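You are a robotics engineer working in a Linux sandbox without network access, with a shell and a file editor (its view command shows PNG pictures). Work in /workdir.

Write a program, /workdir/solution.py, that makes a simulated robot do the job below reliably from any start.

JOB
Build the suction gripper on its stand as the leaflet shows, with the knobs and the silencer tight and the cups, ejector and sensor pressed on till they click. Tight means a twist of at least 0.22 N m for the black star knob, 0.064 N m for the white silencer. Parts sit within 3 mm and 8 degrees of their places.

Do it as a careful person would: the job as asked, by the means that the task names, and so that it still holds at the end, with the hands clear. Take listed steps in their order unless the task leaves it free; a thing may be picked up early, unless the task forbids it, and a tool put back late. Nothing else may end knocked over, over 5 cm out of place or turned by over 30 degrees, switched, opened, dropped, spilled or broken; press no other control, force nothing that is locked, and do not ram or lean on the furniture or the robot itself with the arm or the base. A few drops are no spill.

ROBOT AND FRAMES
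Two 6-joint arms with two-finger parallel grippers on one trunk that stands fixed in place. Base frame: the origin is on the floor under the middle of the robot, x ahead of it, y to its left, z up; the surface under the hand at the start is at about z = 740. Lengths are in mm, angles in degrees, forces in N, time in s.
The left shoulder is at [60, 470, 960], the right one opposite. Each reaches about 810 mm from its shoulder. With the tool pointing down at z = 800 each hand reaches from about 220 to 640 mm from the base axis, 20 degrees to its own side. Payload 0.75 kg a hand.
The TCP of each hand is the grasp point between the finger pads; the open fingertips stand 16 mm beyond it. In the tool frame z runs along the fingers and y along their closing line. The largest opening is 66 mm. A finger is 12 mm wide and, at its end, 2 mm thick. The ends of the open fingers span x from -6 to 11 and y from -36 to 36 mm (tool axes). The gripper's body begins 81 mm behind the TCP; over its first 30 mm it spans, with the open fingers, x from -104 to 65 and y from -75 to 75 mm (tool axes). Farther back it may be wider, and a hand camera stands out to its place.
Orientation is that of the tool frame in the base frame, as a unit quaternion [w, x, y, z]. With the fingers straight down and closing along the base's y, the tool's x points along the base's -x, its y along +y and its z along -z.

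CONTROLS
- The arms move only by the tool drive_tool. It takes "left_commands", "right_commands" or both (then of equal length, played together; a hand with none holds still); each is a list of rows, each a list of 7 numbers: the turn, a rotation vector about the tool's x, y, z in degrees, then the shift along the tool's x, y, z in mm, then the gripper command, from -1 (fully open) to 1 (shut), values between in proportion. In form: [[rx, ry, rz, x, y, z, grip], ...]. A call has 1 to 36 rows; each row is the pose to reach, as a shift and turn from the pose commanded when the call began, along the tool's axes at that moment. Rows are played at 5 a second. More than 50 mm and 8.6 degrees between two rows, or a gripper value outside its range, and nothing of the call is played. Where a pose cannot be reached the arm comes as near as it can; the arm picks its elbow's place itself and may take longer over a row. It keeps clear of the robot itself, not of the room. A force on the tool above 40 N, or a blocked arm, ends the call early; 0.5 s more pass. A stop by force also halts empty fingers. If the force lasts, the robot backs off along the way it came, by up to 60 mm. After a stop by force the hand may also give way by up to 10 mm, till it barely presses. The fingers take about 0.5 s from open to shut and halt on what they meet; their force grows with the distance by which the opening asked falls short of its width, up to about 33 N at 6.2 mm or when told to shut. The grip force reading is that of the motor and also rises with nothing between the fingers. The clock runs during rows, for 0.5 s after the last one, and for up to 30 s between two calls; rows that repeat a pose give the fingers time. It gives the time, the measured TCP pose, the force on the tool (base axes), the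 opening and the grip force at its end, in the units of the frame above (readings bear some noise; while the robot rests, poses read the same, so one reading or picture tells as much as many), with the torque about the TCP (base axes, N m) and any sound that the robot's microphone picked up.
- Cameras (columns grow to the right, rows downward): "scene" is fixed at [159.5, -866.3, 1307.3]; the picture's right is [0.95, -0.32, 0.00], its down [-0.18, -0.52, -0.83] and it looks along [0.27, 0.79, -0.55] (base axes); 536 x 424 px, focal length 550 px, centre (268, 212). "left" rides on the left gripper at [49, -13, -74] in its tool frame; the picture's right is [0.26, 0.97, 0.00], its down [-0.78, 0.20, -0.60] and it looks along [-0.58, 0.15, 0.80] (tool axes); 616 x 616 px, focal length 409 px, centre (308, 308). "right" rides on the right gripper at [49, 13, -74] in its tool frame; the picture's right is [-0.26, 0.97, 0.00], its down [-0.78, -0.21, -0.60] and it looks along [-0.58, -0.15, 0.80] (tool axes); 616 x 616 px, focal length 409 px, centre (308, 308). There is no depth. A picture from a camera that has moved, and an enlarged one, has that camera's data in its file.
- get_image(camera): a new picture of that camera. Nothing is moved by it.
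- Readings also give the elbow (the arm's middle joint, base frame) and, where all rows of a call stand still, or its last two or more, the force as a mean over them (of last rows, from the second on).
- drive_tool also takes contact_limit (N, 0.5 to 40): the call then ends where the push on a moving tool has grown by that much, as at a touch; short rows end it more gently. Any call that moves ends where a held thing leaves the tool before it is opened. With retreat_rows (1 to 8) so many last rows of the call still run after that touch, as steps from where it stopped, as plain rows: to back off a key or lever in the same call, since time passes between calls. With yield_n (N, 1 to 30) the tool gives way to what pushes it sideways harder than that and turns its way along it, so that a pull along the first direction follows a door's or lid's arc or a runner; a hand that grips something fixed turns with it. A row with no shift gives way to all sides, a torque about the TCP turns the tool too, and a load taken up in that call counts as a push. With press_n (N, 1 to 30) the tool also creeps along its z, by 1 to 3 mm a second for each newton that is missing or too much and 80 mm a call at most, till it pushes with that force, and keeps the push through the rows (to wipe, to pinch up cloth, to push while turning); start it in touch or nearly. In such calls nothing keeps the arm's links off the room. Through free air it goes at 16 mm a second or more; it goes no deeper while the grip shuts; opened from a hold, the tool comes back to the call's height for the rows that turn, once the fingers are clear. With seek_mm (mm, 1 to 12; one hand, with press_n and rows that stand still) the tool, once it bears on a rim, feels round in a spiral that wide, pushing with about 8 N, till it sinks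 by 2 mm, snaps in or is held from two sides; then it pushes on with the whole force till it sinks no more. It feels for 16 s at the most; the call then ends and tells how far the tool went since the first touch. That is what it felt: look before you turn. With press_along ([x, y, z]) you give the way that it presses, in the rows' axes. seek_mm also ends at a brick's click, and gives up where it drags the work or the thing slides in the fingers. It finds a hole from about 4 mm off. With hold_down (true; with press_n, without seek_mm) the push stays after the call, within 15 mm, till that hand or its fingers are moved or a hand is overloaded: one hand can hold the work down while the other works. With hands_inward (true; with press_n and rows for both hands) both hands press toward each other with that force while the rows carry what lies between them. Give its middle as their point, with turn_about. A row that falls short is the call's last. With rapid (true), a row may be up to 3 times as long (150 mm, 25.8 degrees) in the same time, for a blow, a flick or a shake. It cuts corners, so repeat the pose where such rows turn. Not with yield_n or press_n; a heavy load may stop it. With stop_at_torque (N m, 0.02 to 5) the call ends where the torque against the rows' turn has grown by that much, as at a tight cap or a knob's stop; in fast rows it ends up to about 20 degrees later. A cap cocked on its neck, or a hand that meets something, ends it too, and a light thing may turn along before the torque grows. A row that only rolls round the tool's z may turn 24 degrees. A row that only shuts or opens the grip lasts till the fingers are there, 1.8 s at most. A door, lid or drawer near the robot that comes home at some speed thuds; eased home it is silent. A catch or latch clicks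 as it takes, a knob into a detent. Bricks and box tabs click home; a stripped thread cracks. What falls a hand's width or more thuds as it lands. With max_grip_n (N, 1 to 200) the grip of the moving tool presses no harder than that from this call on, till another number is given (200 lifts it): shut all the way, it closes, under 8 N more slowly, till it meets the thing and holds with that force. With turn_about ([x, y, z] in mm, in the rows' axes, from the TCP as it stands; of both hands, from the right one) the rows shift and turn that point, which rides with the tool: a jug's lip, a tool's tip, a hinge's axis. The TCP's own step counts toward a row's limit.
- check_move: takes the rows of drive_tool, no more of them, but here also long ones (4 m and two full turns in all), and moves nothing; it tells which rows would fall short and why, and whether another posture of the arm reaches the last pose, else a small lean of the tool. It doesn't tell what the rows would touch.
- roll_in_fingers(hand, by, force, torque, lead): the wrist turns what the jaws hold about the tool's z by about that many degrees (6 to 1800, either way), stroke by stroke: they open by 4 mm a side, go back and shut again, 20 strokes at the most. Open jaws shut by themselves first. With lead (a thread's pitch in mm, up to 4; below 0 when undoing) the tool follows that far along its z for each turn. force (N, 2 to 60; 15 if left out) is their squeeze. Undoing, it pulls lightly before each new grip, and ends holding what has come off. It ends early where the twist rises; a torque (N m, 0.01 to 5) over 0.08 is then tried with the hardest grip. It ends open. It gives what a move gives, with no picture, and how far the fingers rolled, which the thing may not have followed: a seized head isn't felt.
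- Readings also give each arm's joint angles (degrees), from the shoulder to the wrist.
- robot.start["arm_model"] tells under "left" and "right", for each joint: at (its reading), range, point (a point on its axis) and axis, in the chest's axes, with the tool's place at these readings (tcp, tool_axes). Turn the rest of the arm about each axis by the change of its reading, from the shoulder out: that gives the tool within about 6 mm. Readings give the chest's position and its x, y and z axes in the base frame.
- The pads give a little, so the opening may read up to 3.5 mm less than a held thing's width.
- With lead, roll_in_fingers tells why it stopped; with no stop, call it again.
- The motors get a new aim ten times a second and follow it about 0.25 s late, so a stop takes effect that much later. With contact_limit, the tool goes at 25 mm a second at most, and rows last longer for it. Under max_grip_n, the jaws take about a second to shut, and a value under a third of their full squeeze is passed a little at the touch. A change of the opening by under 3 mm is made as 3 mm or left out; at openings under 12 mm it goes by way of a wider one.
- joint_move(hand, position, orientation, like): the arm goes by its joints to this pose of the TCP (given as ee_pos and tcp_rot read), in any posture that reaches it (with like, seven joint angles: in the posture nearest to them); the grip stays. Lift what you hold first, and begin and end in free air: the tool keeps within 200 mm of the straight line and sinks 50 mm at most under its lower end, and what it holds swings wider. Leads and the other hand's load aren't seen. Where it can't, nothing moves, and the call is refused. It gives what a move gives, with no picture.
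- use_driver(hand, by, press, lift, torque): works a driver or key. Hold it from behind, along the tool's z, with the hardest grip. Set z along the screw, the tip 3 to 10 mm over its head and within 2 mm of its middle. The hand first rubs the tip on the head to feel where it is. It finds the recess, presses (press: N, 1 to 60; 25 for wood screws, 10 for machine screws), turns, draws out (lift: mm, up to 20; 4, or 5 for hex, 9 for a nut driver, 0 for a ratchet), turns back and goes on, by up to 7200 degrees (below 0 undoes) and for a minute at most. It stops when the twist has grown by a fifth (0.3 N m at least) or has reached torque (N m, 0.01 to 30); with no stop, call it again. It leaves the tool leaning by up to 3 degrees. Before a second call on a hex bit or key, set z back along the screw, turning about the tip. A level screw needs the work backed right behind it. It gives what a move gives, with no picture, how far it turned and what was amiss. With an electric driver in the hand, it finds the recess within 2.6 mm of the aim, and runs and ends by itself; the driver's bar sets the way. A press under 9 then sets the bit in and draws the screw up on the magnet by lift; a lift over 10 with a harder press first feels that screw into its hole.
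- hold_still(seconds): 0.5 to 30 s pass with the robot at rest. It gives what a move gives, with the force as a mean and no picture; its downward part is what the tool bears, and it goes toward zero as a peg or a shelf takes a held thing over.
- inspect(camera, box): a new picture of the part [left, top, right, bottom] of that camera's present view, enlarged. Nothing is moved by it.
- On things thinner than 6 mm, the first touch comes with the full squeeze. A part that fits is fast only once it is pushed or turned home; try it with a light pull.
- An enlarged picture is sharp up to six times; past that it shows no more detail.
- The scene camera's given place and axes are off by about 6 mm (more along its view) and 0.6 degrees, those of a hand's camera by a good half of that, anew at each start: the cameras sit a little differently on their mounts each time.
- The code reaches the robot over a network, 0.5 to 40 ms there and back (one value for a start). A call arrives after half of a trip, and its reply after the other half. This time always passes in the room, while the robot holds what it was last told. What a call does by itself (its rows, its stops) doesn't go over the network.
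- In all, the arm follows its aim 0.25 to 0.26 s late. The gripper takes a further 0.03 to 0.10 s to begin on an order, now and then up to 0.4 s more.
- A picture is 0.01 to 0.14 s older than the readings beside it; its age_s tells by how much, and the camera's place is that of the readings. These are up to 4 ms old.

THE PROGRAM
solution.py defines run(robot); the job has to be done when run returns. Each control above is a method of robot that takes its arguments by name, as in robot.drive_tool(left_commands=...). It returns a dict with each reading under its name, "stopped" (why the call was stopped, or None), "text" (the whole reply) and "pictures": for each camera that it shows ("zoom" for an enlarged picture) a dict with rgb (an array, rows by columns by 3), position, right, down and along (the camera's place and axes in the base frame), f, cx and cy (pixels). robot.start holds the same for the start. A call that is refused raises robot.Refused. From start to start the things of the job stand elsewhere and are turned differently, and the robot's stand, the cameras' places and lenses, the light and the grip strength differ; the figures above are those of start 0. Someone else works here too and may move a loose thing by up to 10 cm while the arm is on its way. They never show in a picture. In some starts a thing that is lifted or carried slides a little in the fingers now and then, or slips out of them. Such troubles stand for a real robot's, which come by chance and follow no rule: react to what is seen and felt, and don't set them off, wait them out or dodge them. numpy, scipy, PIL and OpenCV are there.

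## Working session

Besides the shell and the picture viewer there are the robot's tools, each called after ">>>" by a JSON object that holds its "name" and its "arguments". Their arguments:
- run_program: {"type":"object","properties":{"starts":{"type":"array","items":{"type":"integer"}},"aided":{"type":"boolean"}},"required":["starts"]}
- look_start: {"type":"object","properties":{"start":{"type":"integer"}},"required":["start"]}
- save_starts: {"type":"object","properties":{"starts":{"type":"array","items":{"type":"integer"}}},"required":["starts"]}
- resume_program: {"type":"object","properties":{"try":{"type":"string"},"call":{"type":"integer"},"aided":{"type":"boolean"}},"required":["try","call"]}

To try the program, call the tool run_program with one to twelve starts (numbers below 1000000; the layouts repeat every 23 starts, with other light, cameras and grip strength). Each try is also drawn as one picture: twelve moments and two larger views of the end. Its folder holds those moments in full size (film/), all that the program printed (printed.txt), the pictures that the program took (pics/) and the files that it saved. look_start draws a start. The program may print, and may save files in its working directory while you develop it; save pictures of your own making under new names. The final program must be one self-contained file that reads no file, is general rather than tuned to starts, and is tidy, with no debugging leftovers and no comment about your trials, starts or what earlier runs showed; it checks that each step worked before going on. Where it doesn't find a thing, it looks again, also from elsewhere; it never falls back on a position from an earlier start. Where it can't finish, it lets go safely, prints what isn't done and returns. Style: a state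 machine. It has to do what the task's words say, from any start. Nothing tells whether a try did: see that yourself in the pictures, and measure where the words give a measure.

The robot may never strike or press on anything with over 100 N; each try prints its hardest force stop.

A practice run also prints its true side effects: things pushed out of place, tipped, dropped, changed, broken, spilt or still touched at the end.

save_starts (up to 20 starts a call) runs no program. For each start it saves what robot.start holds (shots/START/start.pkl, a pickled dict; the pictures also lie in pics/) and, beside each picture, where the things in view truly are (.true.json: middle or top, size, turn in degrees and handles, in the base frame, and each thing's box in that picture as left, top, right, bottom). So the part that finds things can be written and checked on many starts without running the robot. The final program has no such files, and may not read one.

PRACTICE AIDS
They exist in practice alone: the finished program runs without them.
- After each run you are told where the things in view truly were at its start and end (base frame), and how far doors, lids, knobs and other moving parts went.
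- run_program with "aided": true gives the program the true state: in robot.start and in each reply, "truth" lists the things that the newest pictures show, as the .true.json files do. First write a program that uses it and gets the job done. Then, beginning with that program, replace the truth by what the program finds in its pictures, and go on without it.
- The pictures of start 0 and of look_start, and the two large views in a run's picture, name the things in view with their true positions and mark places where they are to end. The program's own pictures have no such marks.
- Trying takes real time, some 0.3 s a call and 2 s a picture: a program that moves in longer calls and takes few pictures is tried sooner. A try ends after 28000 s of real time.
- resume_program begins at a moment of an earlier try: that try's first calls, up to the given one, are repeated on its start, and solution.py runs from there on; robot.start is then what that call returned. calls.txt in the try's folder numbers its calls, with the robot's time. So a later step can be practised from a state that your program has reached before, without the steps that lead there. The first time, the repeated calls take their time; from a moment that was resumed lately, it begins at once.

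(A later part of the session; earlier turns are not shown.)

```bash
cd /workdir/dev; cat p5_world.py p6_find.py
```

```text
# ---------------------------------------------------------------- what is where

CELL = 10.0  # the table is mapped in cells of this size
CELLS = np.stack(np.broadcast_arrays(np.arange(170, 800, CELL)[:, None], np.arange(-640, 690, CELL), TABLE), axis=-1)
TABLE_COLOUR = np.array([145.0, 152.0, 148.5])  # each camera is balanced to show the table like this


class Part:
    def __init__(self, kind, place):
        self.kind, self.place = kind, place

    @property
    def body(self):
        return SHAPES[self.kind], self.place

    @property
    def middle(self):
        return apply(self.place, (0, 0, HEIGHTS[self.kind] / 2))


class Obstacles:
    """Convex solids in the base frame, for clearance checks."""

    def __init__(self, bodies):
        corners = [apply(place, solid.corners) for solids, place in bodies for solid in solids]
        self.low, self.high = (np.array([pick(c, 0) for c in corners]).reshape(-1, 3) for pick in (np.min, np.max))
        self.planes = [solid.planes @ inv(place) for solids, place in bodies for solid in solids]

    def clearance(self, points, enough):
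        """The least distance of the points from the solids, if that is less than enough."""
        gap = enough
        overlap = (self.high > points.min(0) - gap) & (self.low < points.max(0) + gap)
        for index in np.flatnonzero(overlap.all(1)):
            near = points[points[:, 2] < self.high[index, 2] + gap]
            near = near[np.all((near > self.low[index] - gap) & (near < self.high[index] + gap), axis=1)]
            if len(near):
                gap = min(gap, (near @ self.planes[index][:, :3].T + self.planes[index][:, 3]).max(1).min())
        return gap


class World:
    """What is known of the stand, the leaflet, the table and the parts."""

    def __init__(self):
        self.stand = self.leaflet = None
        self.loose, self.fitted = [], {}
        self.sights = []  # pictures of the stand with their fits
        self.seen, self.table = np.zeros((2, *CELLS.shape[:2]), bool)

    def furniture(self):
        things = [(STAND, self.stand), (LEAFLET, self.leaflet)]
        return [thing for thing in things if thing[1] is not None] + [part.body for part in self.fitted.values()]

    def obstacles(self, without=None):
        return Obstacles(self.furniture() + [part.body for part in self.loose if part is not without])

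    def seat_pose(self, seat):
        return (self.fitted[seat.base].place if seat.base else self.stand) @ seat.place

    def observe(self, view):
        """Brings the map of the table and the list of loose parts up to date; gives the parts in the picture."""
        finder = Finder(view, self)
        shown, pixels = self.cells_in(view)
        dark = cv2.morphologyEx(np.uint8(finder.looks[..., 2] < -0.15), cv2.MORPH_OPEN, np.ones((45, 45)))
        self.seen |= shown & (view.sample(dark, pixels) == 0)
        self.table |= shown & (view.sample(np.uint8(finder.bare & finder.near & ~finder.plate), pixels) > 0)
        unconfirmed, found = list(self.loose), []
        for part in finder.search():
            alike = [old for old in unconfirmed if old.kind == part.kind]
            old = min(alike, key=lambda old: norm(old.middle - part.middle), default=None)
            if old is None or norm(old.middle - part.middle) > (60 if part.kind == "arm" else 16):
                self.loose.append(part)
                old = part
            else:
                unconfirmed.remove(old)
                if part.doubt < max(1.2 * old.doubt, 330):
                    vars(old).update(vars(part))
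            found.append(old)
        for old in unconfirmed:
            if finder.is_gone(old) or any(norm(old.middle - part.middle) < 12 and part.doubt < old.doubt for part in found):
                self.loose.remove(old)
        return found

    def calibrate(self):
        """Finds the stand's place and the arms' joint offsets and camera mounts that explain all pictures of the stand."""
        arms = list(dict.fromkeys(view.arm for view, _ in self.sights))
        noise = np.diag(np.square([0.08, 0.08, 0.08, 0.4, 0.4, 0.4]))
        weights = [np.linalg.inv(np.linalg.cholesky(np.linalg.inv(fit.information) + noise)) for _, fit in self.sights]
        first, beam = self.stand, shift(z=BEAM)

        def errors(values):
            self.stand, priors = first @ pose((*values[:2], 0), turn(values[2] * EZ)), [values[:3] / 100]
            for arm, (offsets, change) in zip(arms, values[3:].reshape(-1, 2, 6)):
                tips = shift(*apply(inv(arm.seen_mount), TIP))
                arm.offsets, arm.mount = offsets, arm.seen_mount @ tips @ step(change) @ inv(tips)
                priors += [offsets / 3, change / (0.4, 0.4, 0.4, 0.1, 0.12, 0.8)]
            misses = [weight @ step_vector(inv(view.camera @ fit.place @ beam) @ self.stand @ beam)
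                      for (view, fit), weight in zip(self.sights, weights)]
            return np.concatenate(misses + priors)

        start = np.concatenate([np.zeros(3)] + [np.r_[arm.offsets, np.zeros(6)] for arm in arms])
        errors(least_squares(errors, start, loss="soft_l1", f_scale=2, xtol=1e-4).x)

    def find_leaflet(self, views):
        """Searches behind the stand for the outline of a sheet that is brighter and warmer than its surroundings."""
        width, rise = SHEET[0] / 2 * EY, unit(SHEET_RISE)
        shares = np.linspace(0.05, 0.95, 8)[:, None]
        rims = [(-width + 2 * shares * width, rise)] + [(side * width + shares * SHEET_RISE, -side * EY) for side in (1, -1)]
        inner, outer = (np.vstack([rim + side * 7 * inward for rim, inward in rims]) for side in (1, -1))
        feet = np.array([(x, y, 0) for x in np.arange(160, 400, 6.0) for y in np.arange(-180, 181, 6.0)])
        yaws = np.arange(-16, 17, 2.0)
        merit = np.zeros((len(yaws), len(feet)))
        for view in views:
            paper = cv2.GaussianBlur(view.looks @ np.float32([1.5, 0.5, 1]), (0, 0), 1.0)
            paper[view.hidden(view.bodies([(STAND, self.stand)]), 4)] = np.nan
            paper[[0, -1]] = paper[:, [0, -1]] = np.nan
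            for row, yaw in zip(merit, yaws):
                inside, outside = (view.sample(paper, view.pixels(apply(self.stand, feet[:, None] + apply(spin(z=yaw), rim))))
                                   for rim in (inner, outer))
                row += np.nansum(np.tanh((inside - outside) / 0.1), axis=1)
        best, foot = np.unravel_index(merit.argmax(), merit.shape)
        self.leaflet = self.stand @ pose(feet[foot], turn(yaws[best] * EZ))

    def off_plate(self, points):
        """How far points lie outside the edge of the stand's plate, seen from above."""
        return (abs(apply(inv(self.stand), points)[..., :2]) - (90, 180)).max(-1)

    def in_range(self, points, margin=0.0):
        """Whether points lie in the region round the stand that is searched for parts."""
        return np.all(abs(apply(inv(self.stand), points)[..., :2] - (110, 0)) < np.add((310, 650), margin), axis=-1)

    def wanted(self):
        """The cells where parts can lie in sight: not under the stand, nor behind the leaflet."""
        beside = (self.off_plate(CELLS) > 10) & self.in_range(CELLS, -15)
        on_leaflet = apply(inv(self.leaflet), CELLS)
        behind = (on_leaflet[..., 0] > -15) & (abs(on_leaflet[..., 1]) < SHEET[0] / 2 + 15 + 0.4 * on_leaflet[..., 0])
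        return beside & ~behind

    def cells_in(self, view):
        """Which cells of the table a picture shows well, and their pixels."""
        pixels = view.pixels(CELLS)
        sight = view.camera[:3, 3] - CELLS
        shown = view.inside(pixels, 16) & (norm(sight, axis=-1) < np.minimum(640, 1.7 * sight[..., 2]))
        hidden = view.hidden(view.bodies(), 16) | view.hidden(view.bodies(self.furniture()), 4)
        return shown & (view.sample(np.uint8(hidden), pixels) == 0), pixels

    def balance(self, views):
        """Sets one camera's colour gains by the table beside the stand."""
        beside = np.all(abs(apply(inv(self.stand), CELLS)[..., :2] - (40, 0)) < (160, 400), axis=-1)
        colours = []
        for view in views:
            shown, pixels = self.cells_in(view)
            colours.append(view.sample(view.rgb, pixels)[shown & beside])
        views[0].arm.gains = TABLE_COLOUR / np.median(np.vstack(colours), axis=0)
        for view in views:
            view.balance(view.arm.gains)


def find_mount(views):
    """The place of a hand's camera in the tool frame, from the open fingers that all its pictures share."""
    view, shared = copy.copy(views[0]), np.percentile([each.rgb for each in views], 70, axis=0)
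    guess, tips = inv(view.arm.given_mount), finger_tips(OPEN, "black")

    def refine(start, reaches):
        return Fit(view, tips, guess, [0.35, 0.35, 0.35, 4, 4, 4], [(finger_roots(OPEN), start)], reaches, start=start)

    view.rgb = np.clip(shared, *np.outer((0.45, 0.7), np.median(shared, axis=(0, 1))))
    view.balance(view.arm.gains)
    fits = [refine(refine(shift(*move) @ guess, (24, 14, 8)).place, (4, 2)) for move in itertools.product((-7, 0, 7), repeat=3)]
    view.rgb = shared
    view.balance(view.arm.gains)
    return inv(refine(max(fits, key=lambda fit: fit.support - 0.2 * fit.error).place, (3, 2, 2)).place)


def find_stand(view):
    """Searches a picture for the black ring and frame on the beam and fits the whole stand there."""
    size, half = 1.5, 50
    grid = np.stack(np.broadcast_arrays(np.arange(150, 700, size), np.arange(-480, 480, size)[:, None], TABLE + BEAM + 4), -1)
    light = view.sample(view.light, view.pixels(grid))
    around = cv2.morphologyEx(light, cv2.MORPH_CLOSE, np.ones((11, 11)))
    lines = cv2.GaussianBlur((around - light) / (around + 30), (0, 0), 1.5)
    window = (2 * half + 1,) * 2
    level = np.sqrt(np.maximum(cv2.blur(lines ** 2, window) - cv2.blur(lines, window) ** 2, 0) + 4e-4)[half:-half, half:-half]
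    marks = [(x, FRAME_Y + y, 0) for x, y in ((13, 30), (-13, 30), (-13, -30), (13, -30))] + [(0, RING_Y, 0)]
    found = []
    for yaw in range(0, 360, 5):
        *frame, ring = np.int32(np.round(apply(spin(z=yaw), marks)[:, :2] / size + half))
        pattern = cv2.circle(cv2.polylines(np.zeros(window, np.float32), [np.array(frame)], True, 1.0, 2), tuple(ring), 8, 1.0, 3)
        pattern = cv2.GaussianBlur(pattern, (0, 0), 1.5)
        _, score, _, (column, row) = cv2.minMaxLoc(cv2.matchTemplate(lines, pattern, cv2.TM_CCOEFF) / level / pattern.std())
        found.append((score, yaw, *grid[row + half, column + half, :2]))
    _, yaw, x, y = max(found)
    guess = inv(view.camera) @ pose((x, y, TABLE), turn(yaw * EZ))
    fit = Fit(view, STAND, guess, [5, 5, 5, 5, 5, 20], view.bodies(), (12, 9, 6, 4, 3, 2), shift(z=BEAM))
    return fit if fit.support > 0.6 and fit.count > 120 else None


# ---------------------------------------------------------------- finding the loose parts

# The materials that give the parts away, in the order of the search, with the least area of a patch in mm^2.
CLUES = {"red": (600, ["arm"]), "blue": (200, ["cup"]), "grey": (300, ["ejector"]), "black": (60, ["knob", "silencer"]),
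         "brass": (40, ["sensor", "collar"]), "green": (50, ["spring"])}
LYING = ("sensor", "silencer", "ejector")  # these are more likely to lie than to stand


def background(view, mask):
    """The look of a plain surface that fills most of a mask, spread smoothly over the picture."""
    small, mask = (cv2.resize(np.float32(image), None, fx=1 / 8, fy=1 / 8, interpolation=cv2.INTER_AREA)
                   for image in (view.looks, mask))
    ground = np.median(small[mask >= min(0.99, mask.max())], axis=0)
    for width, tolerance in ((10, (0.06, 0.07, 0.12)), (6, (0.025, 0.03, 0.05))):
        weight = np.float32((mask > 0.99) & np.all(abs(small - ground) < tolerance, axis=-1))[..., None]
        total = cv2.GaussianBlur(small * weight, (0, 0), width) + 1e-3 * ground
        ground = total / (cv2.GaussianBlur(weight, (0, 0), width)[..., None] + 1e-3)
    return cv2.resize(ground, tuple(view.size))


def material_scores(looks):
    """For each material, how much each pixel looks like it (1) or not (-1), given its difference from the ground."""
    def ramp(values, low, high):
        return np.clip(2 * (values - low) / (high - low) - 1, -1, 1)

    red, yellow, light = cv2.split(looks)
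    plain = ramp(np.hypot(red, yellow), 0.26, 0.16)
    rules = {
        "red": [ramp(red - yellow, 0.05, 0.35), ramp(red, 0.25, 0.55)],
        "blue": [ramp(yellow, -0.3, -0.55), ramp(red, -0.1, -0.25)],
        "navy": [ramp(yellow, -0.08, -0.25), ramp(red, -0.35, -0.2)],
        "green": [ramp(red, -0.02, -0.11), ramp(yellow, -0.12, -0.02)],
        "brass": [ramp(yellow, 0.14, 0.32), ramp(yellow - red, -0.1, 0.1), ramp(red, -0.05, 0.05)],
        "black": [ramp(light, -0.1, -0.2), plain],
        "white": [ramp(red + 0.6 * light, 0.0, 0.04), plain],
        "steel": [ramp(red + 0.3 * yellow + 0.15 * abs(light), 0.012, 0.04), plain, ramp(light, -0.4, -0.3)],
        "grey": [ramp(0.4 * np.minimum(red, 0.03) - yellow, 0.02, 0.06), plain, ramp(light, -0.3, -0.2)],
    }
    scores = {material: np.minimum.reduce(terms) for material, terms in rules.items()}
    glare = np.minimum.reduce([ramp(light, 0.03, 0.07), ramp(yellow + red, 0.04, 0.1), np.full_like(light, 0.6)])
    shade = np.minimum.reduce([ramp(light, -0.04, -0.1), ramp(red - yellow, 0.0, 0.03), plain, np.full_like(light, 0.3)])
    return dict(scores, yellow=scores["brass"], brass=np.maximum(scores["brass"], glare),
                unknown=np.maximum(scores["brass"], 0.5),
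                grey=np.maximum(scores["grey"], shade),
                green=cv2.morphologyEx(scores["green"], cv2.MORPH_CLOSE, np.ones((7, 7))))


def level_frame(part):
    """A level frame at a part's middle, given in the part."""
    return inv(part.place) @ pose(part.middle)


class Finder:
    """Searches a hand's picture for the parts that rest on the table or on the stand's plate."""

    def __init__(self, view, world):
        self.view, self.world = view, world
        load = [] if view.arm.load is None else [(SHAPES[view.arm.load.kind], view.tool @ view.arm.load.place)]
        self.things = view.bodies(world.furniture() + load)
        fingers, (_, stand), *rest = self.things
        self.free = ~view.hidden([fingers, (STAND[1:], stand), *rest], 3)
        self.plate = view.hidden([(STAND[:1], stand)], 0)
        grid = np.stack(np.meshgrid(*map(np.arange, view.size)), axis=-1)
        self.near = world.in_range(view.on_level(grid, TABLE + 10), 15)
        self.looks = view.looks - background(view, self.free & self.near & ~self.plate)
        self.looks[self.plate] = (view.looks - background(view, self.free & self.plate))[self.plate]
        self.bare = np.all(abs(self.looks) < (0.03, 0.04, 0.13), axis=-1) & self.free
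        self.scores = {material: score * self.free for material, score in material_scores(self.looks).items()}

    def compare(self, kind, places, reach):
        """Shifts each candidate place to where the picture shows its materials best; gives the best of them all."""
        view, solids = self.view, SHAPES[kind]
        materials = list(dict.fromkeys(solid.material for solid in solids))
        middles = np.array([apply(place, (0, 0, HEIGHTS[kind] / 2)) for place in places])
        to_camera = inv(view.camera)
        centre, depth = view.pixels(middles.mean(0)), apply(to_camera, middles.mean(0))[2]
        zoom = min(1.0, (0.5 if kind == "arm" else 1.0) * depth / view.f)
        outlines = [[(view.project(apply(to_camera @ place, solid.corners)) - centre) * zoom for solid in solids]
                    for place in places]
        half = int(min(200, max(abs(points).max() for outline in outlines for points in outline))) + 2
        border = int(reach * view.f / depth * zoom) + 1
        warp, size = np.c_[np.eye(2) * zoom, half + border - centre * zoom], (2 * (half + border) + 1,) * 2
        scores = cv2.warpAffine(cv2.merge([self.scores[material] for material in materials]), warp, size)
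        best = (-np.inf,)
        for place, middle, outline in zip(places, middles, outlines):
            sketch = np.zeros((2 * half + 1, 2 * half + 1, len(materials)), np.float32)
            centres = np.array([apply(place, solid.corners.mean(0)) for solid in solids])
            for index in np.argsort(centres[:, 2] - 0.1 * apply(to_camera, centres)[:, 2]):
                colour = [float(material == solids[index].material) for material in materials]
                cv2.fillConvexPoly(sketch, cv2.convexHull(np.int32((outline[index] + half) * 16)), colour, shift=4)
            _, merit, _, corner = cv2.minMaxLoc(cv2.matchTemplate(scores, sketch, cv2.TM_CCORR))
            if merit > best[0]:
                best = merit, sketch.sum(2), corner, place, middle
        merit, sketch, (left, top), place, middle = best
        free = cv2.warpAffine(np.float32(self.free), warp, size)[top:top + len(sketch), left:left + len(sketch)]
        moved = view.on_level(view.pixels(middle) + (np.array([left, top]) - border) / zoom, middle[2])
        part, shown = Part(kind, shift(*moved - middle) @ place), (free * sketch).sum()
        part.merit, part.match, part.shown = merit / zoom ** 2, merit / max(shown, 1.0), shown / max(sketch.sum(), 1.0)
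        return part

    def explain(self, kind, clue, pixel):
        """The resting pose of a kind of part that best explains a patch of its telling material."""
        marks = [solid.corners.mean(0) for solid in SHAPES[kind] if solid.material.replace("yellow", "brass") == clue]
        floors = [TABLE] + [TABLE + PLATE] * bool(self.world.off_plate(self.view.on_level(pixel, TABLE + PLATE + 6)) < 0)
        options = []
        for floor, (index, rest) in itertools.product(floors, enumerate(RESTS[kind])):
            period = PERIODS.get(kind, 1) if abs(rest[2, 2]) > 0.9 else 180 if kind in REVERSIBLE else 360
            places = []
            for yaw in range(0, period, 6 if kind == "arm" else 15):
                mark = apply(spin(z=yaw) @ rest, np.mean(marks, axis=0))
                places.append(shift(*self.view.on_level(pixel, floor + mark[2]) - mark) @ spin(z=yaw) @ rest)
            part = self.compare(kind, places, 50 if kind == "arm" else 10)
            if (self.world.off_plate(part.middle) < 0) == (floor > TABLE) and self.world.in_range(part.middle):
                part.rest = index
                options.append(part)
        return options

    def refine(self, part):
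        """Fits a part's outline to the edges in the picture, and rates how well they bear it out."""
        view = self.view
        rocking = 6.0 if part.rest and part.kind in ("arm", "knob", "cup") else 0.4
        guess = inv(view.camera) @ part.place
        reach = np.clip(2.5 * view.f / guess[2, 3], 4, 12) * (2 if part.kind == "arm" else 1)
        fit = Fit(view, SHAPES[part.kind], guess, [rocking, rocking, 10, 6, 6, 1.5], self.things,
                  (reach, reach * 0.6, 3, 2), level_frame(part), spacing=3.0)
        part.place, part.support = view.camera @ fit.place, fit.support
        sight = view.camera[:3, 3] - part.middle
        part.doubt = norm(sight) ** 2 / sight[2] / (part.shown * max(fit.support, 0.1))
        return fit.support - 0.3 * min(fit.error, 2)

    def identify(self, clue, pixel):
        """The part that a patch of a telling material belongs to, if any."""
        options = [part for kind in CLUES[clue][1] for part in self.explain(kind, clue, pixel)]
        most = max([part.merit for part in options], default=0)
        rated = []
        for part in options:
            usual = part.rest == (part.kind in LYING)
            whole = part.shown > (0.45 if usual and part.kind == "arm" else 0.7 if usual else 0.85)
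            if part.merit > (0.4 if usual else 0.6) * most and part.match > 0.2:
                rating = self.refine(part) + 0.6 * part.merit / most + usual * min(part.doubt, 600) / 1500
                rated.append((rating, len(rated), part if whole and part.support > 0.45 else None))
        return max(rated)[2] if rated else None

    def is_gone(self, part):
        """Whether the picture shows the bare ground where a part was."""
        sight = self.view.camera[:3, 3] - part.middle
        if norm(sight) > min(640, 1.8 * sight[2]) or not self.view.inside(self.view.pixels(part.middle), 10):
            return False
        covered = self.view.hidden(self.view.bodies([part.body])[1:], 0)
        empty = self.bare & (abs(self.looks[..., 2]) < 0.06)
        return empty[covered].sum() > 0.8 * max(covered.sum(), 1) and self.compare(part.kind, [part.place], 7).match < 0

    def search(self):
        view, found, taken = self.view, [], np.zeros_like(self.free)
        for clue, (least, _) in CLUES.items():
            patches = cv2.morphologyEx(np.uint8((self.scores[clue] > 0.35) & self.near), cv2.MORPH_CLOSE, np.ones((5, 5)))
            for _ in range(2):
                _, labels, stats, centres = cv2.connectedComponentsWithStats(patches & ~taken)
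                for label in 1 + np.argsort(-stats[1:, 4])[:12]:
                    sight = view.camera[:3, 3] - view.on_level(centres[label], TABLE + 10)
                    area = stats[label, 4] * (norm(sight) / view.f) ** 2
                    plausible = norm(sight) < min(700, 1.9 * sight[2]) and least < area < 3000 + 20 * least
                    part = self.identify(clue, centres[label]) if plausible else None
                    if part:
                        covered = view.hidden(view.bodies([part.body])[1:], 3)
                        around = (cv2.dilate(np.uint8(covered), np.ones((21, 21))) > covered) & self.free & ~taken
                    if part and self.bare[around].sum() > 0.45 * around.sum():
                        found.append(part)
                        taken |= covered
                        for score in self.scores.values():
                            score[covered] = np.minimum(score[covered], 0)
                    else:
                        patches[labels == label] = 0
        return found
```

```bash
cd /workdir/dev; cat p8_plan.py h.py mk.sh
```

```text
# ---------------------------------------------------------------- seats and grasps

class Seat:
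    """Where one part belongs, in the frame of the stand or of the part on another seat."""

    def __init__(self, name, kind, base, place, entry):
        self.name, self.kind, self.base, self.place = name, kind, base, place
        self.entry = entry  # how high above the seat the part first meets what it goes onto


def leaflet_steps():
    """The seats in the order of the leaflet; within one step the order is free."""
    ends = {"left": STUD_Y, "right": -STUD_Y}
    steps = [[Seat(f"{end} cross arm", "arm", None, shift(0, y, BEAM), 25) for end, y in ends.items()],
             [Seat(f"{end} star knob", "knob", None, shift(0, y, BEAM + BAR), 15) for end, y in ends.items()],
             [Seat("sensor", "sensor", None, shift(0, RING_Y, BEAM), 12),
              Seat("ejector", "ejector", None, shift(0, FRAME_Y, BEAM) @ spin(z=90), 5.5)],
             [Seat("silencer", "silencer", "ejector", shift(z=26), 9)]]
    height = BAR
    for kind in ("spring", "collar", "cup"):
        steps.append([Seat(f"{end} {pin} {kind}", kind, f"{end} cross arm", shift(x, 0, height), PIN_TOP - height)
                      for end in ends for pin, x in (("far", PIN_X), ("near", -PIN_X))])
        height += HEIGHTS[kind]
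    return steps


STEPS = leaflet_steps()
SCREWED, PRESSED = ("knob", "silencer"), ("sensor", "ejector", "cup")

# Where each part can be pinched: point, heading of the hand, width, depths of the pinch, cost, extra cost at the seat.
PINCHES = {
    "arm": [((x, 0, 6), 0, 26, (4,), abs(x) / 25, 0) for x in (0, 25, -25)]
    + [((PIN_X, 0, 24), yaw, 8, (9,), 2, np.inf) for yaw in (90, -90)],
    "knob": [((0, 0, 20), 0, 34, (9, 5), 0, 0)],
    "sensor": [((0, 0, 31), 0, 18, (9, 4), 0, 0)],
    "ejector": [((0, 0, 18), 0, 22, (9,), 0, 0), ((0, 0, 16), 90, 56, (8, 5), 0.5, 1)],
    "silencer": [((0, 0, 23), 0, 18, (9, 4), 0, 0)],
    "spring": [((0, 0, 15), 0, 13, (8, 4, 1.5), 0, 0)],
    "collar": [((0, 0, 7), 0, 16, (4.5, 2.5), 0, 0)],
    "cup": [((0, 0, 21.5), 0, 30, (9, 4), 0, 0)],
}
LEANS = np.array([0, 4, 8, 15, 22, 30, 38, 45, 52, 60, 75, 90, 110, 128, 135, 142, 160, 180])
# The lean of the hand against the part that costs as much at the seat as a third of a regrasp.
SEAT_LEANS = {"arm": 12, "knob": 3, "silencer": 3, "sensor": 15, "ejector": 15, "cup": 15, "spring": 20, "collar": 20}
REGRASP = 3.0  # cost of putting a part down and taking it anew
RISE = 28.0  # the open fingers wait this high above a pinch
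HOVER = 10.0  # a part waits this high above what it goes onto
HAND_HULL = hand_points(40)[ConvexHull(hand_points(40)).vertices]


class Grasp:
    """One way to hold a part: the tool's poses in the part's frame that the part's symmetry makes alike."""

    def __init__(self, kind, pinch, lean, depth):
        point, yaw, self.width, depths, cost, at_seat = pinch
        self.lean = lean
        self.pad = np.array([0.0 if kind in SCREWED and abs(lean) < 10 else 2.5, 0, TIP[2] - depth])
        tool = tool_down(point, yaw) @ spin(y=lean) @ shift(*-self.pad)
        self.tools = np.array([spin(z=angle) @ tool for angle in range(0, 360, PERIODS.get(kind, 15))])
        self.rise = RISE + 26 * (self.width < 10)  # a pin stands far up between the fingers
        self.cost = cost + 0.15 * (depths[0] - depth)
        self.seat_cost = at_seat + (lean / SEAT_LEANS[kind]) ** 2 if abs(lean) <= 45 else np.inf


class Move:
    """One pick and place: an arm, a grasp, the tool's poses in the part's frame at both ends, and the goal."""

    def __init__(self, arm, grasp, pick, opening, put, goal, seated, cost):
        self.arm, self.grasp, self.pick, self.opening = arm, grasp, pick, opening
        self.put, self.goal, self.seated, self.cost = put, goal, seated, cost


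class Planner:
    """Finds the cheapest series of moves that takes a part to its seat, by way of free spots on the table if need be."""

    def __init__(self, world, arms, part, seat, unrest):
        self.world, self.arms, self.seat = world, arms, seat
        bottom = apply(part.place, SKINS[part.kind])[:, 2].min()
        floor = next((level for level in (TABLE, TABLE + PLATE) if abs(level - bottom) < 5.5), bottom)
        self.part = Part(part.kind, shift(z=floor - bottom) @ part.place)
        self.obstacles = world.obstacles(without=part)
        self.upright = part.place[2, 2] > 0.9
        leans = np.unique(np.r_[LEANS, -LEANS[:-1]])
        self.grasps = [Grasp(part.kind, pinch, lean, depth) for pinch in PINCHES[part.kind] for depth in pinch[3]
                       for lean in leans[abs(leans) <= (52 if self.upright else 180)]]
        self.unrest = unrest  # after failures, chance costs bring other grasps into play
        self.random = np.random.default_rng(int(100 * unrest))

    def spots(self):
        """Poses in which the part can be put down on the bare table."""
        kind, places = self.part.kind, []
        radius = norm(SKINS[kind] - (0, 0, HEIGHTS[kind] / 2), axis=1).max() + 14
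        table = cv2.morphologyEx(np.uint8(self.world.table), cv2.MORPH_CLOSE, np.ones((5, 5)))
        roomy = cv2.distanceTransform(np.pad(table, 1), cv2.DIST_L2, 3)[1:-1, 1:-1] * CELL > min(radius, 60) + 15
        for centre in CELLS[::4, ::5][roomy[::4, ::5]]:
            if min(norm((centre - arm.chain.shoulder)[:2]) for arm in self.arms) > 600:
                continue
            for rest in RESTS[kind][:1 if self.upright else 2]:
                period = PERIODS.get(kind, 1) if rest[2, 2] > 0.9 else 360
                for yaw in range(0, period, 30):
                    place = shift(*centre) @ spin(z=yaw) @ rest
                    if self.obstacles.clearance(apply(place, SKINS[kind][::3]), 16.0) >= 16:
                        places.append(place)
        return places

    def price(self, places, rise):
        """Costs by arm, place, grasp and tool pose, as far as reach and the table decide them."""
        holds = np.array([grasp.tools for grasp in self.grasps])
        costs = np.full((len(self.arms), len(places), *holds.shape[:2]), np.inf, np.float32)
        if not len(places):
            return costs
        ups = np.array(places)[:, 2, :3]
        level, down = (np.einsum("pi,gvi->pgv", ups, holds[..., :3, axis]) for axis in (1, 2))
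        index = np.nonzero((abs(level) < 0.2) & (down < -0.55))
        tools = np.array(places)[index[0]] @ holds[index[1:]]
        lowest = (tools[:, 2, :3] @ HAND_HULL.T).min(1) + tools[:, 2, 3]
        common = np.where(lowest > TABLE + 1.4, 1.5 * (1 + down[index]) + 30 * level[index] ** 2, np.inf)
        common += np.array([grasp.cost / 2 for grasp in self.grasps])[index[1]]
        for arm, row in zip(self.arms, costs):
            raised = shift(z=rise) @ tools
            joints, above = arm.solve(tools), arm.solve(raised)
            stretch = np.maximum(arm.stretch(tools), arm.stretch(raised))
            cost = common + 0.6 * (np.maximum(stretch - 520, 0) / 76) ** 2 + 0.4 * (joints[:, 5] / 180) ** 2
            cost += 0.3 * (joints[:, 3] / 60) ** 2 + np.maximum(25 - joints[:, 4], 0) / 20
            row[index] = np.nan_to_num(cost + 0 * above[:, 0], nan=np.inf, posinf=np.inf)
        return costs

    def squeeze(self, tool, grasp, seated):
        """The best opening of the fingers round the part, and what the nearness of other things costs there."""
        tool, gaps, enough = (shift(z=3) @ tool, (4,), 2.0) if seated else (tool, (7, 3.5), 6.0)
        options = []
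        for gap in gaps:
            opening = min(OPEN, grasp.width + 2 * gap)
            fingers = np.vstack([hand_points(width)[:-len(PALM)] for width in (opening, grasp.width)])
            free = min(self.obstacles.clearance(apply(tool, fingers), enough), self.obstacles.clearance(apply(tool, PALM), 14.0) - 8)
            options.append((3 * (1 - free / enough) ** 2 + 0.15 * (gaps[0] - gap) if free > 0.5 else np.inf, opening))
            if free >= enough:
                break
        return min(options)

    def solve(self, places, costs, sources, seats):
        """The first move of the cheapest series; clearances are checked only for the poses that come into question."""
        holds, best, openings = np.array([grasp.tools for grasp in self.grasps]), costs.min(-1), {}
        for _ in range(1200):
            to_go = np.full(len(places), np.inf, np.float32)
            to_go[sources:sources + seats] = 0
            for _ in range(4 if len(places) > sources + seats else 1):
                finish = (best + to_go[:, None]).min(1)
                to_go = np.minimum(to_go, REGRASP + (best + finish[:, None]).min((0, 2)))
            place, series = int(to_go[:sources].argmin()), []
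            total = to_go[place] - REGRASP
            if not np.isfinite(total):
                return None
            while to_go[place] > 0 and len(series) < 8:
                arm, grasp = np.unravel_index((best[:, place] + finish).argmin(), finish.shape)
                goal = int((best[arm, :, grasp] + to_go).argmin())
                series += [(arm, each, grasp, int(costs[arm, each, grasp].argmin())) for each in (place, goal)]
                place = goal
            unchecked = [key for key in dict.fromkeys(series) if key not in openings]
            if not unchecked:
                (arm, source, grasp, pick), (_, goal, _, put) = series[:2]
                return Move(self.arms[arm], self.grasps[grasp], inv(self.part.place) @ places[source] @ holds[grasp, pick],
                            openings[series[0]], holds[grasp, put], places[goal], goal < sources + seats, total)
            for key in unchecked:
                extra, openings[key] = self.squeeze(places[key[1]] @ holds[key[2:]], self.grasps[key[2]],
                                                    sources <= key[1] < sources + seats)
                costs[key] += extra
                best[key[:3]] = costs[key[:3]].min()
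        return None

    def first_move(self, direct=False):
        part, seat = self.part, self.seat
        sources = [part.place]
        if part.kind in REVERSIBLE and not self.upright:
            sources.append(part.place @ shift(z=HEIGHTS[part.kind]) @ spin(y=180))
        seats = [self.world.seat_pose(seat) @ spin(z=yaw) for yaw in ((0, 20, 40) if part.kind == "knob" else (0,))]
        picks, puts = self.price(sources, RISE), self.price(seats, seat.entry + HOVER)
        puts += np.array([grasp.seat_cost for grasp in self.grasps])[:, None]
        picks += self.unrest * self.random.random(picks.shape)
        puts += self.unrest * self.random.random(puts.shape)
        costs = np.concatenate([picks, puts], axis=1)
        move = self.solve(sources + seats, costs, len(sources), len(seats))
        if not direct and (move is None or move.cost > REGRASP + 1):
            spots = self.spots()
            costs = np.concatenate([costs, self.price(spots, RISE)], axis=1)
            move = self.solve(sources + seats + spots, costs, len(sources), len(seats)) or move
        return move


# ================= dev harness
import pickle,time,io,os,sys,traceback
np.set_printoptions(precision=1,suppress=True,linewidth=170)
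_L=[None];_N=[0];_NOTES=[];_LAST={}
def say(*a):
    s=' '.join(f'{x:.2f}' if isinstance(x,float) else str(x) for x in a)
    if _L[0]: _L[0].write('      '+s+'\n');_L[0].flush()
    else: print('      '+s)
def note(tag,view,fit):
    say(tag,'sup',fit.support,'n',fit.count,'err',fit.error,'sd',fit.spread.round(2).tolist())
    if hasattr(fit,'marks'):
        _NOTES.append((_N[0],tag,view.project(apply(fit.place,fit.marks[0])).astype('f4'),fit.marks[3]))
class _P(pickle.Pickler):
    def persistent_id(s,o):
        if isinstance(o,type) and globals().get(o.__name__) is o: return o.__name__
        if isinstance(o,_R): return '@robot'
class _U(pickle.Unpickler):
    def persistent_load(s,i): return s.robot if i=='@robot' else globals()[i]
class _R:
    def __init__(s,robot): s.r=robot;s.start=robot.start;s.Refused=robot.Refused;s.rec=[];s.job=None
    def __getattr__(s,k):
        f=getattr(s.r,k)
        def call(**kw):
            r=f(**kw);_N[0]+=1;_LAST['r']=r
            if r.get('truth'): _LAST['truth']=r['truth']
            s.rec.append((_N[0],k,{a:({c:{x:y for x,y in p.items() if x!='rgb'} for c,p in b.items()} if a=='pictures' else b) for a,b in r.items()}))
            side=kw.get('hand') or kw.get('camera') or ('left' if 'left_commands' in kw else 'right')
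            o={a:(len(b) if a.endswith('commands') else b) for a,b in kw.items() if a not in('hand','camera','press_along')}
            ex=[l for l in r['text'].split('\n') if l.strip() and not l.startswith(('left_','right_','clock','chest','left joints allow','right joints allow','stops so far','stopped in'))] if k!='get_image' else []
            if _L[0] and 'clock' not in r: _L[0].write(f'  {_N[0]} pic {side[0]}\n')
            elif _L[0]:
                _L[0].write(f"  {_N[0]} {r['clock']:.0f}s {k[:5]} {side[0]} {' '.join(f'{a[:7]}={b}' for a,b in o.items())} p{r[side+'_ee_pos']} F{r.get(side+'_mean force',r[side+'_wrist_force'])} M{r[side+'_moment']} w{r[side+'_grip_width']} g{r[side+'_finger_force']} {r['stopped'] or ''} {' | '.join(ex)}\n");_L[0].flush()
            return r
        return call
def _save(job,state):
    sights,job.world.sights=job.world.sights,[];reps=[a.reply for a in job.arms]
    for a in job.arms: a.reply={k:v for k,v in a.reply.items() if k!='pictures'}
    with open(f'ck_{_N[0]}_{state}.pkl','wb') as f: _P(f).dump((job,state,_N[0]))
    job.world.sights=sights
def _load(path,robot):
    u=_U(open(path,'rb'));u.robot=robot;job,state,_N[0]=u.load();return job,state
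def run(robot):
    R=_R(robot);_L[0]=open('log.txt','w')
    if RESUME:
        job,state=_load(RESUME,R)
        R.start=pickle.load(open(os.path.dirname(RESUME)+'/start.pkl','rb'))
    else: job,state=Job(R),'locate_stand'
    pickle.dump(R.start,open('start.pkl','wb'))
    try:
        while state not in('done','stop','give_up') and not STOP(job,state):
            _L[0].write(f"{state} {job.seat.name if job.seat else ''} @{_N[0]}\n")
            if state not in('locate_stand','calibrate','survey'): _save(job,state)
            if state=='grasp': m=job.move;say('move',m.arm.side,'lean',m.grasp.lean,'w',m.grasp.width,m.opening,'pad',m.grasp.pad,'cost',float(m.cost),'seated',m.seated,'at',job.part.middle)
            state=getattr(job,state)()
        _save(job,state)
    except Exception: print(traceback.format_exc()[-900:])
    finally: pickle.dump((R.rec,_NOTES),open('rec.pkl','wb'))
    print(state,_N[0],len(job.world.fitted),'cpu',round(time.process_time()))
#!/bin/bash
# mk.sh [RESUME checkpoint] [extra file]
cd /workdir/dev; cat p[0-9]_*.py h.py > ../solution.py
echo "RESUME='$1'" >> ../solution.py
echo "def STOP(job,state): return False" >> ../solution.py
[ -n "$2" ] && cat $2 >> ../solution.py
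python3 -c "import ast;ast.parse(open('/workdir/solution.py').read())"
```

```bash
cd /workdir/dev; cat p9_job.py x3.py
```

```text
# ---------------------------------------------------------------- the job

class Job:
    def __init__(self, robot):
        self.robot, self.world = robot, World()
        self.arms = [Arm(robot, side) for side in ("left", "right")]
        self.active = None  # the arm that is out of its parking place
        self.seat = self.part = self.move = self.target = None
        self.failures = 0

    # ---- moving

    def park(self, arm):
        place = arm.chain.shoulder + (230, 0, 120)
        arm.follow(route(arm, arm.solve(facing(arm, place)), self.world.obstacles()))
        self.active = None

    def go(self, arm, tool):
        """Takes an arm to a tool pose through free air, once the other arm is out of the way."""
        goal = arm.solve(tool)
        if np.isnan(goal[0]):
            return False
        if self.active not in (None, arm):
            self.park(self.active)
        self.active = arm
        return arm.follow(route(arm, goal, self.world.obstacles()))

    def view_from(self, arm, tools):
        """A picture from the first of the tool poses that is within reach and clear of everything."""
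        obstacles, points = self.world.obstacles(), carried_points(arm)
        for tool in tools:
            if np.isfinite(arm.solve(tool)[0]) and room(obstacles, apply(tool, points), 25.0) >= 25:
                self.go(arm, tool)
                return arm.picture()
        return None

    # ---- getting to know the table

    def locate_stand(self):
        world = self.world
        views = [HandView(arm, self.robot.start["pictures"][arm.side]) for arm in self.arms]
        for arm in sorted(self.arms, key=lambda arm: -abs(arm.tool[1, 3])):
            self.park(arm)
        places = [(arm, np.array([x, y * np.sign(arm.chain.shoulder[1]), TABLE]))
                  for x, y in ((420, 100), (420, 300), (330, 0), (520, 200)) for arm in self.arms]
        while views or places:
            if not views:
                arm, place = places.pop(0)
                views.append(self.view_from(arm, [viewpoint(arm, place, 430, lean) for lean in (0, 10, 20)]))
            view = views.pop(0)
            fit = view and find_stand(view)
            if fit:
                place = view.camera @ fit.place
                world.stand = pose((*place[:2, 3], TABLE), turn(heading(place[:3, 0]) * EZ))
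                return "calibrate"
        return "give_up"

    def calibrate(self):
        world = self.world
        for arm in self.arms:
            for distance, lean, roll, sway in ((340, 0, 0, 0), (240, 0, 70, 0), (260, 0, 0, 22), (240, 20, 0, 0),
                                               (260, 0, 0, -22), (240, 0, -70, 0), (280, -22, 0, 0)):
                beam = apply(world.stand, BEAM * EZ)
                view = self.view_from(arm, [viewpoint(arm, beam, distance + 4 * more, lean + more, roll, sway)
                                            for more in range(0, 50, 6)])
                fit = view and find_stand(view)
                if fit:
                    world.sights.append((view, fit))
                    world.calibrate()
            own = [view for view, _ in world.sights if view.arm is arm]
            if len(own) < 3:
                return "give_up"
            arm.seen_mount = find_mount(own)
            world.calibrate()
            world.balance(own)
        views = [view for view, _ in world.sights]
        world.find_leaflet(views[::2])
        for view in views:
            world.observe(view)
        return "survey"

    def survey(self, done=lambda: False):
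        """Looks at the table from above until every cell that can be shown has been seen."""
        world = self.world
        for arm in sorted(self.arms, key=lambda arm: arm is not self.active):
            side = np.sign(arm.chain.shoulder[1])
            tools = [facing(arm, arm.chain.shoulder + (*turn(-side * angle * EZ)[:2, 0] * radius, 110), lean, roll)
                     for angle in range(0, 61, 12) for radius in (230, 330, 430, 520)
                     for lean in (-22, 0) for roll in (0, 60, -60)]
            tools = np.array([tool for tool in tools if np.isfinite(arm.solve(tool)[0]) and tool[0, 3] < 560])
            view = HandView(arm, self.robot.start["pictures"][arm.side])
            free = np.uint8(~view.hidden(view.bodies(), 22))
            shows = []
            for camera in tools @ arm.mount:
                pixels, sight = view.project(apply(inv(camera), CELLS)), camera[:3, 3] - CELLS
                near = norm(sight, axis=-1) < np.minimum(620, 1.6 * sight[..., 2])
                shows.append(near & view.inside(pixels, 22) & (view.sample(free, pixels) > 0))
            shows = np.array(shows) & (side * CELLS[..., 1] > -20) & world.wanted()
            while not done():
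                gains = (shows & ~world.seen).sum((1, 2))
                if gains.max() < 12:
                    break
                best = gains.argmax()
                shows[best] = False
                view = self.view_from(arm, [tools[best]])
                if view:
                    world.observe(view)
        return "choose"

    # ---- taking a part

    def plan(self, part, seat):
        return Planner(self.world, self.arms, part, seat, 0.4 * self.failures)

    def choose(self):
        """Takes the first step of the leaflet that is not done, and pairs its seats with the loose parts."""
        world = self.world
        seats = next(filter(None, ([seat for seat in seats if seat.name not in world.fitted] for seats in STEPS)), None)
        if seats is None:
            return "done"
        seats = [seat for seat in seats if seat.kind == seats[0].kind]
        parts = [part for part in world.loose if part.kind == seats[0].kind]
        if not parts:
            return "give_up"
        moves = [[self.plan(part, seat).first_move(direct=True) for part in parts] for seat in seats]
        costs = np.array([[min(move.cost, 8) if move else 8 for move in row] for row in moves])
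        seat, part = min(zip(*linear_sum_assignment(costs)), key=lambda pair: costs[pair])
        self.seat, self.part = seats[seat], parts[part]
        return "approach"

    def sight_part(self, view, reach):
        """Refines the place of the chosen part by a close picture."""
        part = self.part
        turns = [spin(z=yaw) for yaw in ((0, 20, -20) if part.kind == "knob" and reach > 5 else (0,))]
        fit = track(view, SHAPES[part.kind], inv(view.camera) @ part.place, [0.4, 0.4, 10, 6, 6, 1.5],
                    view.bodies(self.world.furniture()), level_frame(part), reach, turns)
        note("part", view, fit)
        if fit.support < 0.55:
            return False
        say("moved", step_vector(inv(part.place @ level_frame(part)) @ view.camera @ fit.place @ level_frame(part)))
        place = view.camera @ fit.place
        part.place = place if part.kind in PERIODS else nearest_twin(part.kind, place, part.place)
        return True

    def approach(self):
        """Takes a close look at the part on the way to it."""
        part = self.part
        move = self.plan(part, self.seat).first_move()
        if move is None:
            return "give_up"
        arm, pick = move.arm, part.place @ move.pick
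        arm.opening = OPEN
        ways = (170, 140, 200) if part.kind == "arm" else (100, 70, 130)
        view = self.view_from(arm, [pick @ shift(z=-way) for way in ways]
                              + [viewpoint(arm, part.middle, 240, lean) for lean in range(0, 50, 8)])
        self.world.observe(view)
        if not self.sight_part(view, 10.0):
            return "give_up"
        self.move = self.plan(part, self.seat).first_move()
        return "grasp"

    def grasp(self):
        part, move, arm = self.part, self.move, self.move.arm
        arm.opening = move.opening
        self.go(arm, shift(z=move.grasp.rise) @ part.place @ move.pick)
        if not self.sight_part(arm.picture(), 5.0):
            return "give_up"
        pick = part.place @ move.pick
        arm.settle(shift(z=move.grasp.rise - 6) @ pick, -EZ)
        arm.descend(pick, nudges=2)
        say("pick miss", (arm.tool - pick)[:3, 3])
        arm.set_opening(0)
        say("closed", arm.width, (arm.tool - pick)[:3, 3])
        self.world.loose.remove(part)
        arm.load = Part(part.kind, inv(move.put))
        arm.advance(RISE * EZ)
        return "align"

    # ---- putting it in its place

    def measure_load(self, view):
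        load, arm = view.arm.load, view.arm
        fit = track(view, SHAPES[load.kind], inv(arm.mount) @ load.place, [1.0, 5, 2, 2.5, 0.5, 3],
                    view.bodies(self.world.furniture()), inv(load.place) @ shift(*self.move.grasp.pad), 5.0)
        note("load", view, fit)
        say("in hand", step_vector(arm.mount @ fit.place @ self.move.put))
        load.place = arm.mount @ fit.place

    def measure_seat(self, view):
        """The seat's pose as this picture shows it, seen from the camera's calibrated place."""
        world, seat, load = self.world, self.seat, view.arm.load
        held = [] if load is None else [(SHAPES[load.kind], view.tool @ load.place)]
        fitted = [part.body for part in world.fitted.values()]
        fit = track(view, STAND, inv(view.camera) @ world.stand, [0.3, 0.3, 0.3, 2, 2, 1.5], view.bodies(held + fitted),
                    inv(world.stand) @ world.seat_pose(seat), 6.0)
        note("stand", view, fit)
        drift = view.camera @ fit.place @ inv(world.stand)
        say("drift", step_vector(inv(world.seat_pose(seat)) @ drift @ world.seat_pose(seat)))
        if seat.base:
            base = world.fitted[seat.base]
            others = [(solids, drift @ place) for solids, place in world.furniture() if place is not base.place]
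            fit = Fit(view, SHAPES[base.kind], inv(view.camera) @ drift @ base.place, [0.3, 0.3, 0.7, 0.6, 0.6, 0.3],
                      view.bodies(held + others), (6, 3, 2))
            note("base", view, fit)
            say("base", step_vector(inv(drift @ base.place) @ view.camera @ fit.place))
            return view.camera @ fit.place @ seat.place
        return drift @ world.seat_pose(seat)

    def align(self):
        move, arm = self.move, self.move.arm
        height = self.seat.entry + HOVER if move.seated else HOVER
        self.go(arm, shift(z=height) @ move.goal @ move.put)
        view = arm.picture()
        self.measure_load(view)
        goal = self.measure_seat(view) if move.seated else move.goal
        self.target = nearest_twin(arm.load.kind, goal, view.tool @ arm.load.place) @ inv(arm.load.place)
        arm.settle(shift(z=height - 3) @ self.target, -EZ)
        say("hover miss", (arm.tool - shift(z=height - 3) @ self.target)[:3, 3])
        return "insert" if move.seated else "set_down"

    def set_down(self):
        arm = self.move.arm
        arm.descend(shift(z=-1) @ self.target, 4.0, 2)
        say("down miss", (arm.tool - self.target)[:3, 3])
        return "release"

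    def insert(self):
        arm = self.move.arm
        arm.descend(self.target)
        say("insert miss", (arm.tool - self.target)[:3, 3])
        arm.picture()
        return "fasten"

    def fasten(self):
        return "release" if self.part.kind not in SCREWED + PRESSED else "stop"

    def release(self):
        move, arm, part = self.move, self.move.arm, self.part
        part.place = arm.tool @ arm.load.place
        arm.set_opening(min(OPEN, move.grasp.width + 9))
        arm.load = None
        arm.advance(EZ * max(move.grasp.rise, move.seated * (self.seat.entry + 5)))
        if move.seated:
            part.place = nearest_twin(part.kind, self.world.seat_pose(self.seat), part.place)
            self.world.fitted[self.seat.name] = part
            return "choose"
        part.place = nearest_twin(part.kind, move.goal, part.place)
        part.doubt = 1000
        self.world.loose.append(part)
        return "approach"
def tr(arm,name='knob'):
    arm.picture();say('truth',[(t['centre'],t['yaw'],t['tilt']) for t in _LAST['r']['truth'] if name in t['name'] and t['centre'][2]>780],arm.joints[5])
def hold(arm,target):
    goal=arm.chain.inverse(target)-arm.offsets;d=np.clip(goal-arm.joints,-1.5,1.5);d[5]=0
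    base=arm.command-arm.lag(arm.joints);arm.sense=np.zeros(6);arm.command=base+arm.lag(arm.joints)
    return d
def fasten(self):
    arm=self.move.arm;sg=arm.chain.signs[5];level=10.
    arm.descend(shift(z=level-3)@self.target,3.0,0);tr(arm)
    for k in range(12):
        a=165-sg*arm.joints[5]
        ok=arm.roll(a,20,stop_at_torque=0.25,max_grip_n=12);level=max(0,level-a/360*1.25);say('rolled',level,(arm.tool-self.target)[:3,3])
        if not ok or k>7: tr(arm)
        if not ok: break
        T=pose(self.target[:3,3]+level*EZ,arm.tool[:3,:3]);d=hold(arm,T);arm.command=arm.command+0.7*d
        arm.set_opening(46);arm.roll(-330,24,4);arm.set_opening(0,max_grip_n=12)
    for g in (6,12,20,33):
        arm.set_opening(46);arm.roll(-100-sg*arm.joints[5],24,4);arm.set_opening(0,max_grip_n=g)
        for i in range(4): arm.roll(4,2,0)
        tr(arm)
    return 'stop'
Job.fasten=fasten
```

```bash
cd /workdir; cat dev/x1.py; cat lg.sh; cat vn.py; cat dev/rp.py; cat dev/mock.py; ./lg.sh 024 | head -60 | cut -c1-220
```

```text
def fasten(self):
    arm=self.move.arm
    if self.part.kind!='knob': return 'release'
    arm.press(4,1.0);say('pressed',(arm.tool-self.target)[:3,3])
    for k in range(2):
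        arm.take(self.robot.roll_in_fingers(hand=arm.side,by=720,force=15,torque=0.3,lead=1.25));say('rolled',(arm.tool-self.target)[:3,3]);arm.picture()
    return 'stop'
def insert(self):
    arm=self.move.arm
    short=arm.descend(shift(z=self.seat.entry-6)@self.target,4.0,0);say('entry',(arm.tool-self.target)[:3,3])
    if short>3:
        arm.press(8,1.0,seek_mm=4);say('seek',(arm.tool-self.target)[:3,3])
    if self.part.kind!='knob':
        arm.descend(self.target);say('insert miss',(arm.tool-self.target)[:3,3])
    arm.picture();return 'fasten'
Job.fasten=fasten;Job.insert=insert
#!/bin/bash
# lg.sh RUN [from-pattern]
f=$(ls -d /workdir/runs/$1* | head -1)/log.txt
sed -n "/${2:-^choose}/,\$p" $f | grep -v ' pic ' | sed 's/ sd \[.*//; s/ M\[[^]]*\]//; s/  */ /g; s/ drive//; s/ \(left_co\|right_c\)=/ /' | cut -c1-330
"""offline replay of a recorded run"""
from dv import *
exec(compile(open(os.path.dirname(os.path.abspath(__file__))+'/h.py').read(),'h.py','exec'))
np.set_printoptions(precision=2,suppress=True,linewidth=170)
def folder(run): return run if '/' in run else sorted(glob.glob(f'/workdir/runs/{run}*'))[0]
class Replay:
    class Refused(Exception): pass
    def __init__(s,run):
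        s.dir=folder(run);s.start=pickle.load(open(s.dir+'/start.pkl','rb'));s.rec={n:(k,r) for n,k,r in pickle.load(open(s.dir+'/rec.pkl','rb'))[0]};s.n=0
        fs=sorted(f for f in glob.glob(s.dir+'/pics/*.png') if not f.split('/')[-1].startswith('000'))
        have=[(n,c) for n,(_,r) in s.rec.items() for c in r.get('pictures',{})];s.files=dict(zip(have,fs[len(fs)-len(have):]))
    def reply(s,n):
        r=dict(s.rec[n][1]);r['pictures']={c:dict(p,rgb=np.array(Image.open(s.files[n,c]).convert('RGB'))) for c,p in r.get('pictures',{}).items()};return r
    def __getattr__(s,k):
        def call(**kw):
            s.n+=1;assert s.rec[s.n][0]==k,(s.n,k,s.rec[s.n][0]);return s.reply(s.n)
        return call
    def job(s,n,state='*'):
        """the job at the last checkpoint at or before call n"""
        fs=glob.glob(s.dir+f'/ck_*_{state}.pkl');f=max((f for f in fs if int(f.split('ck_')[1].split('_')[0])<=n),key=lambda f:(int(f.split('ck_')[1].split('_')[0]),os.path.getmtime(f)))
        job,s.state=_load(f,s);s.n=_N[0];return job
    def view(s,job,n):
        side=list(s.rec[n][1]['pictures'])[0];arm=job.arms[side=='right']
        m=max(k for k in s.rec if k<n and 'clock' in s.rec[k][1]);arm.take(s.rec[m][1]);v=HandView(arm,s.reply(n)['pictures'][side]);v.truth=s.rec[n][1].get('truth');return v
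"""kinematic stand-in for the robot: checks rows, no pictures"""
import sys,runpy
from dv import *
from base0 import q2R,R2q
class Refused(Exception): pass
class Mock:
    Refused=Refused
    def __init__(s,st=0):
        s.start=pickle.load(open(f'/workdir/shots/{st}/start.pkl','rb'));s.r={k:v for k,v in s.start.items() if k not in('pictures','arm_model')}
        s.ch={d:Chain(s.start['arm_model'][d],np.array([0,0,960])) for d in('left','right')}
        s.T={d:pose(s.r[d+'_ee_pos'],q2R(s.r[d+'_tcp_rot'])) for d in s.ch};s.calls=0;s.rows=0;s.pics=0
    def put(s,d,T):
        q=s.ch[d].inverse(T);assert np.isfinite(q).all(),('unreachable',d,T[:3,3])
        assert (q>=s.ch[d].limits[:,0]).all() and (q<=s.ch[d].limits[:,1]).all(),('limit',q)
        s.T[d]=T;s.r[d+'_ee_pos']=list(T[:3,3]);s.r[d+'_tcp_rot']=R2q(T[:3,:3]);s.r[d+'_joint angles']=list(np.insert(q,2,0))
    def drive_tool(s,**kw):
        s.calls+=1
        for d in s.ch:
            rows=kw.get(d+'_commands')
            if rows is None: continue
            json.dumps(kw);assert 1<=len(rows)<=36,len(rows);R=np.array(rows);D=np.diff(np.vstack([np.zeros(7),R]),axis=0);s.rows+=len(rows)
            assert norm(D[:,:3],axis=1).max()<=8.6 and norm(D[:,3:6],axis=1).max()<=50,D
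            T0=s.T[d]
            for r in R: s.put(d,T0@step(r))
            s.r[d+'_grip_width']=33*(1-R[-1,6])
        return dict(s.r,pictures={})
    def joint_move(s,hand,position,orientation,**k):
        s.calls+=1;s.put(hand,pose(position,q2R(orientation)));return dict(s.r)
    def hold_still(s,**k): return dict(s.r)
    def roll_in_fingers(s,**k): return dict(s.r)
    def get_image(s,camera):
        s.pics+=1;p=dict(s.start['pictures'][camera])
        if camera in s.T:
            C=s.T[camera]@MOUNT[camera];p.update(position=C[:3,3],right=C[:3,0],down=C[:3,1],along=C[:3,2])
        return dict(pictures={camera:p})
    def inspect(s,camera,box): return dict(pictures={'zoom':s.get_image(camera)['pictures'][camera]})
if __name__=='__main__':
    os.makedirs('/tmp/mock',exist_ok=True);os.chdir('/tmp/mock')
    m=Mock(int(sys.argv[1]) if len(sys.argv)>1 else 0);runpy.run_path('/workdir/solution.py')['run'](m);print('ok calls',m.calls,'rows',m.rows,'pics',m.pics)cat: vn.py: No such file or directory
```

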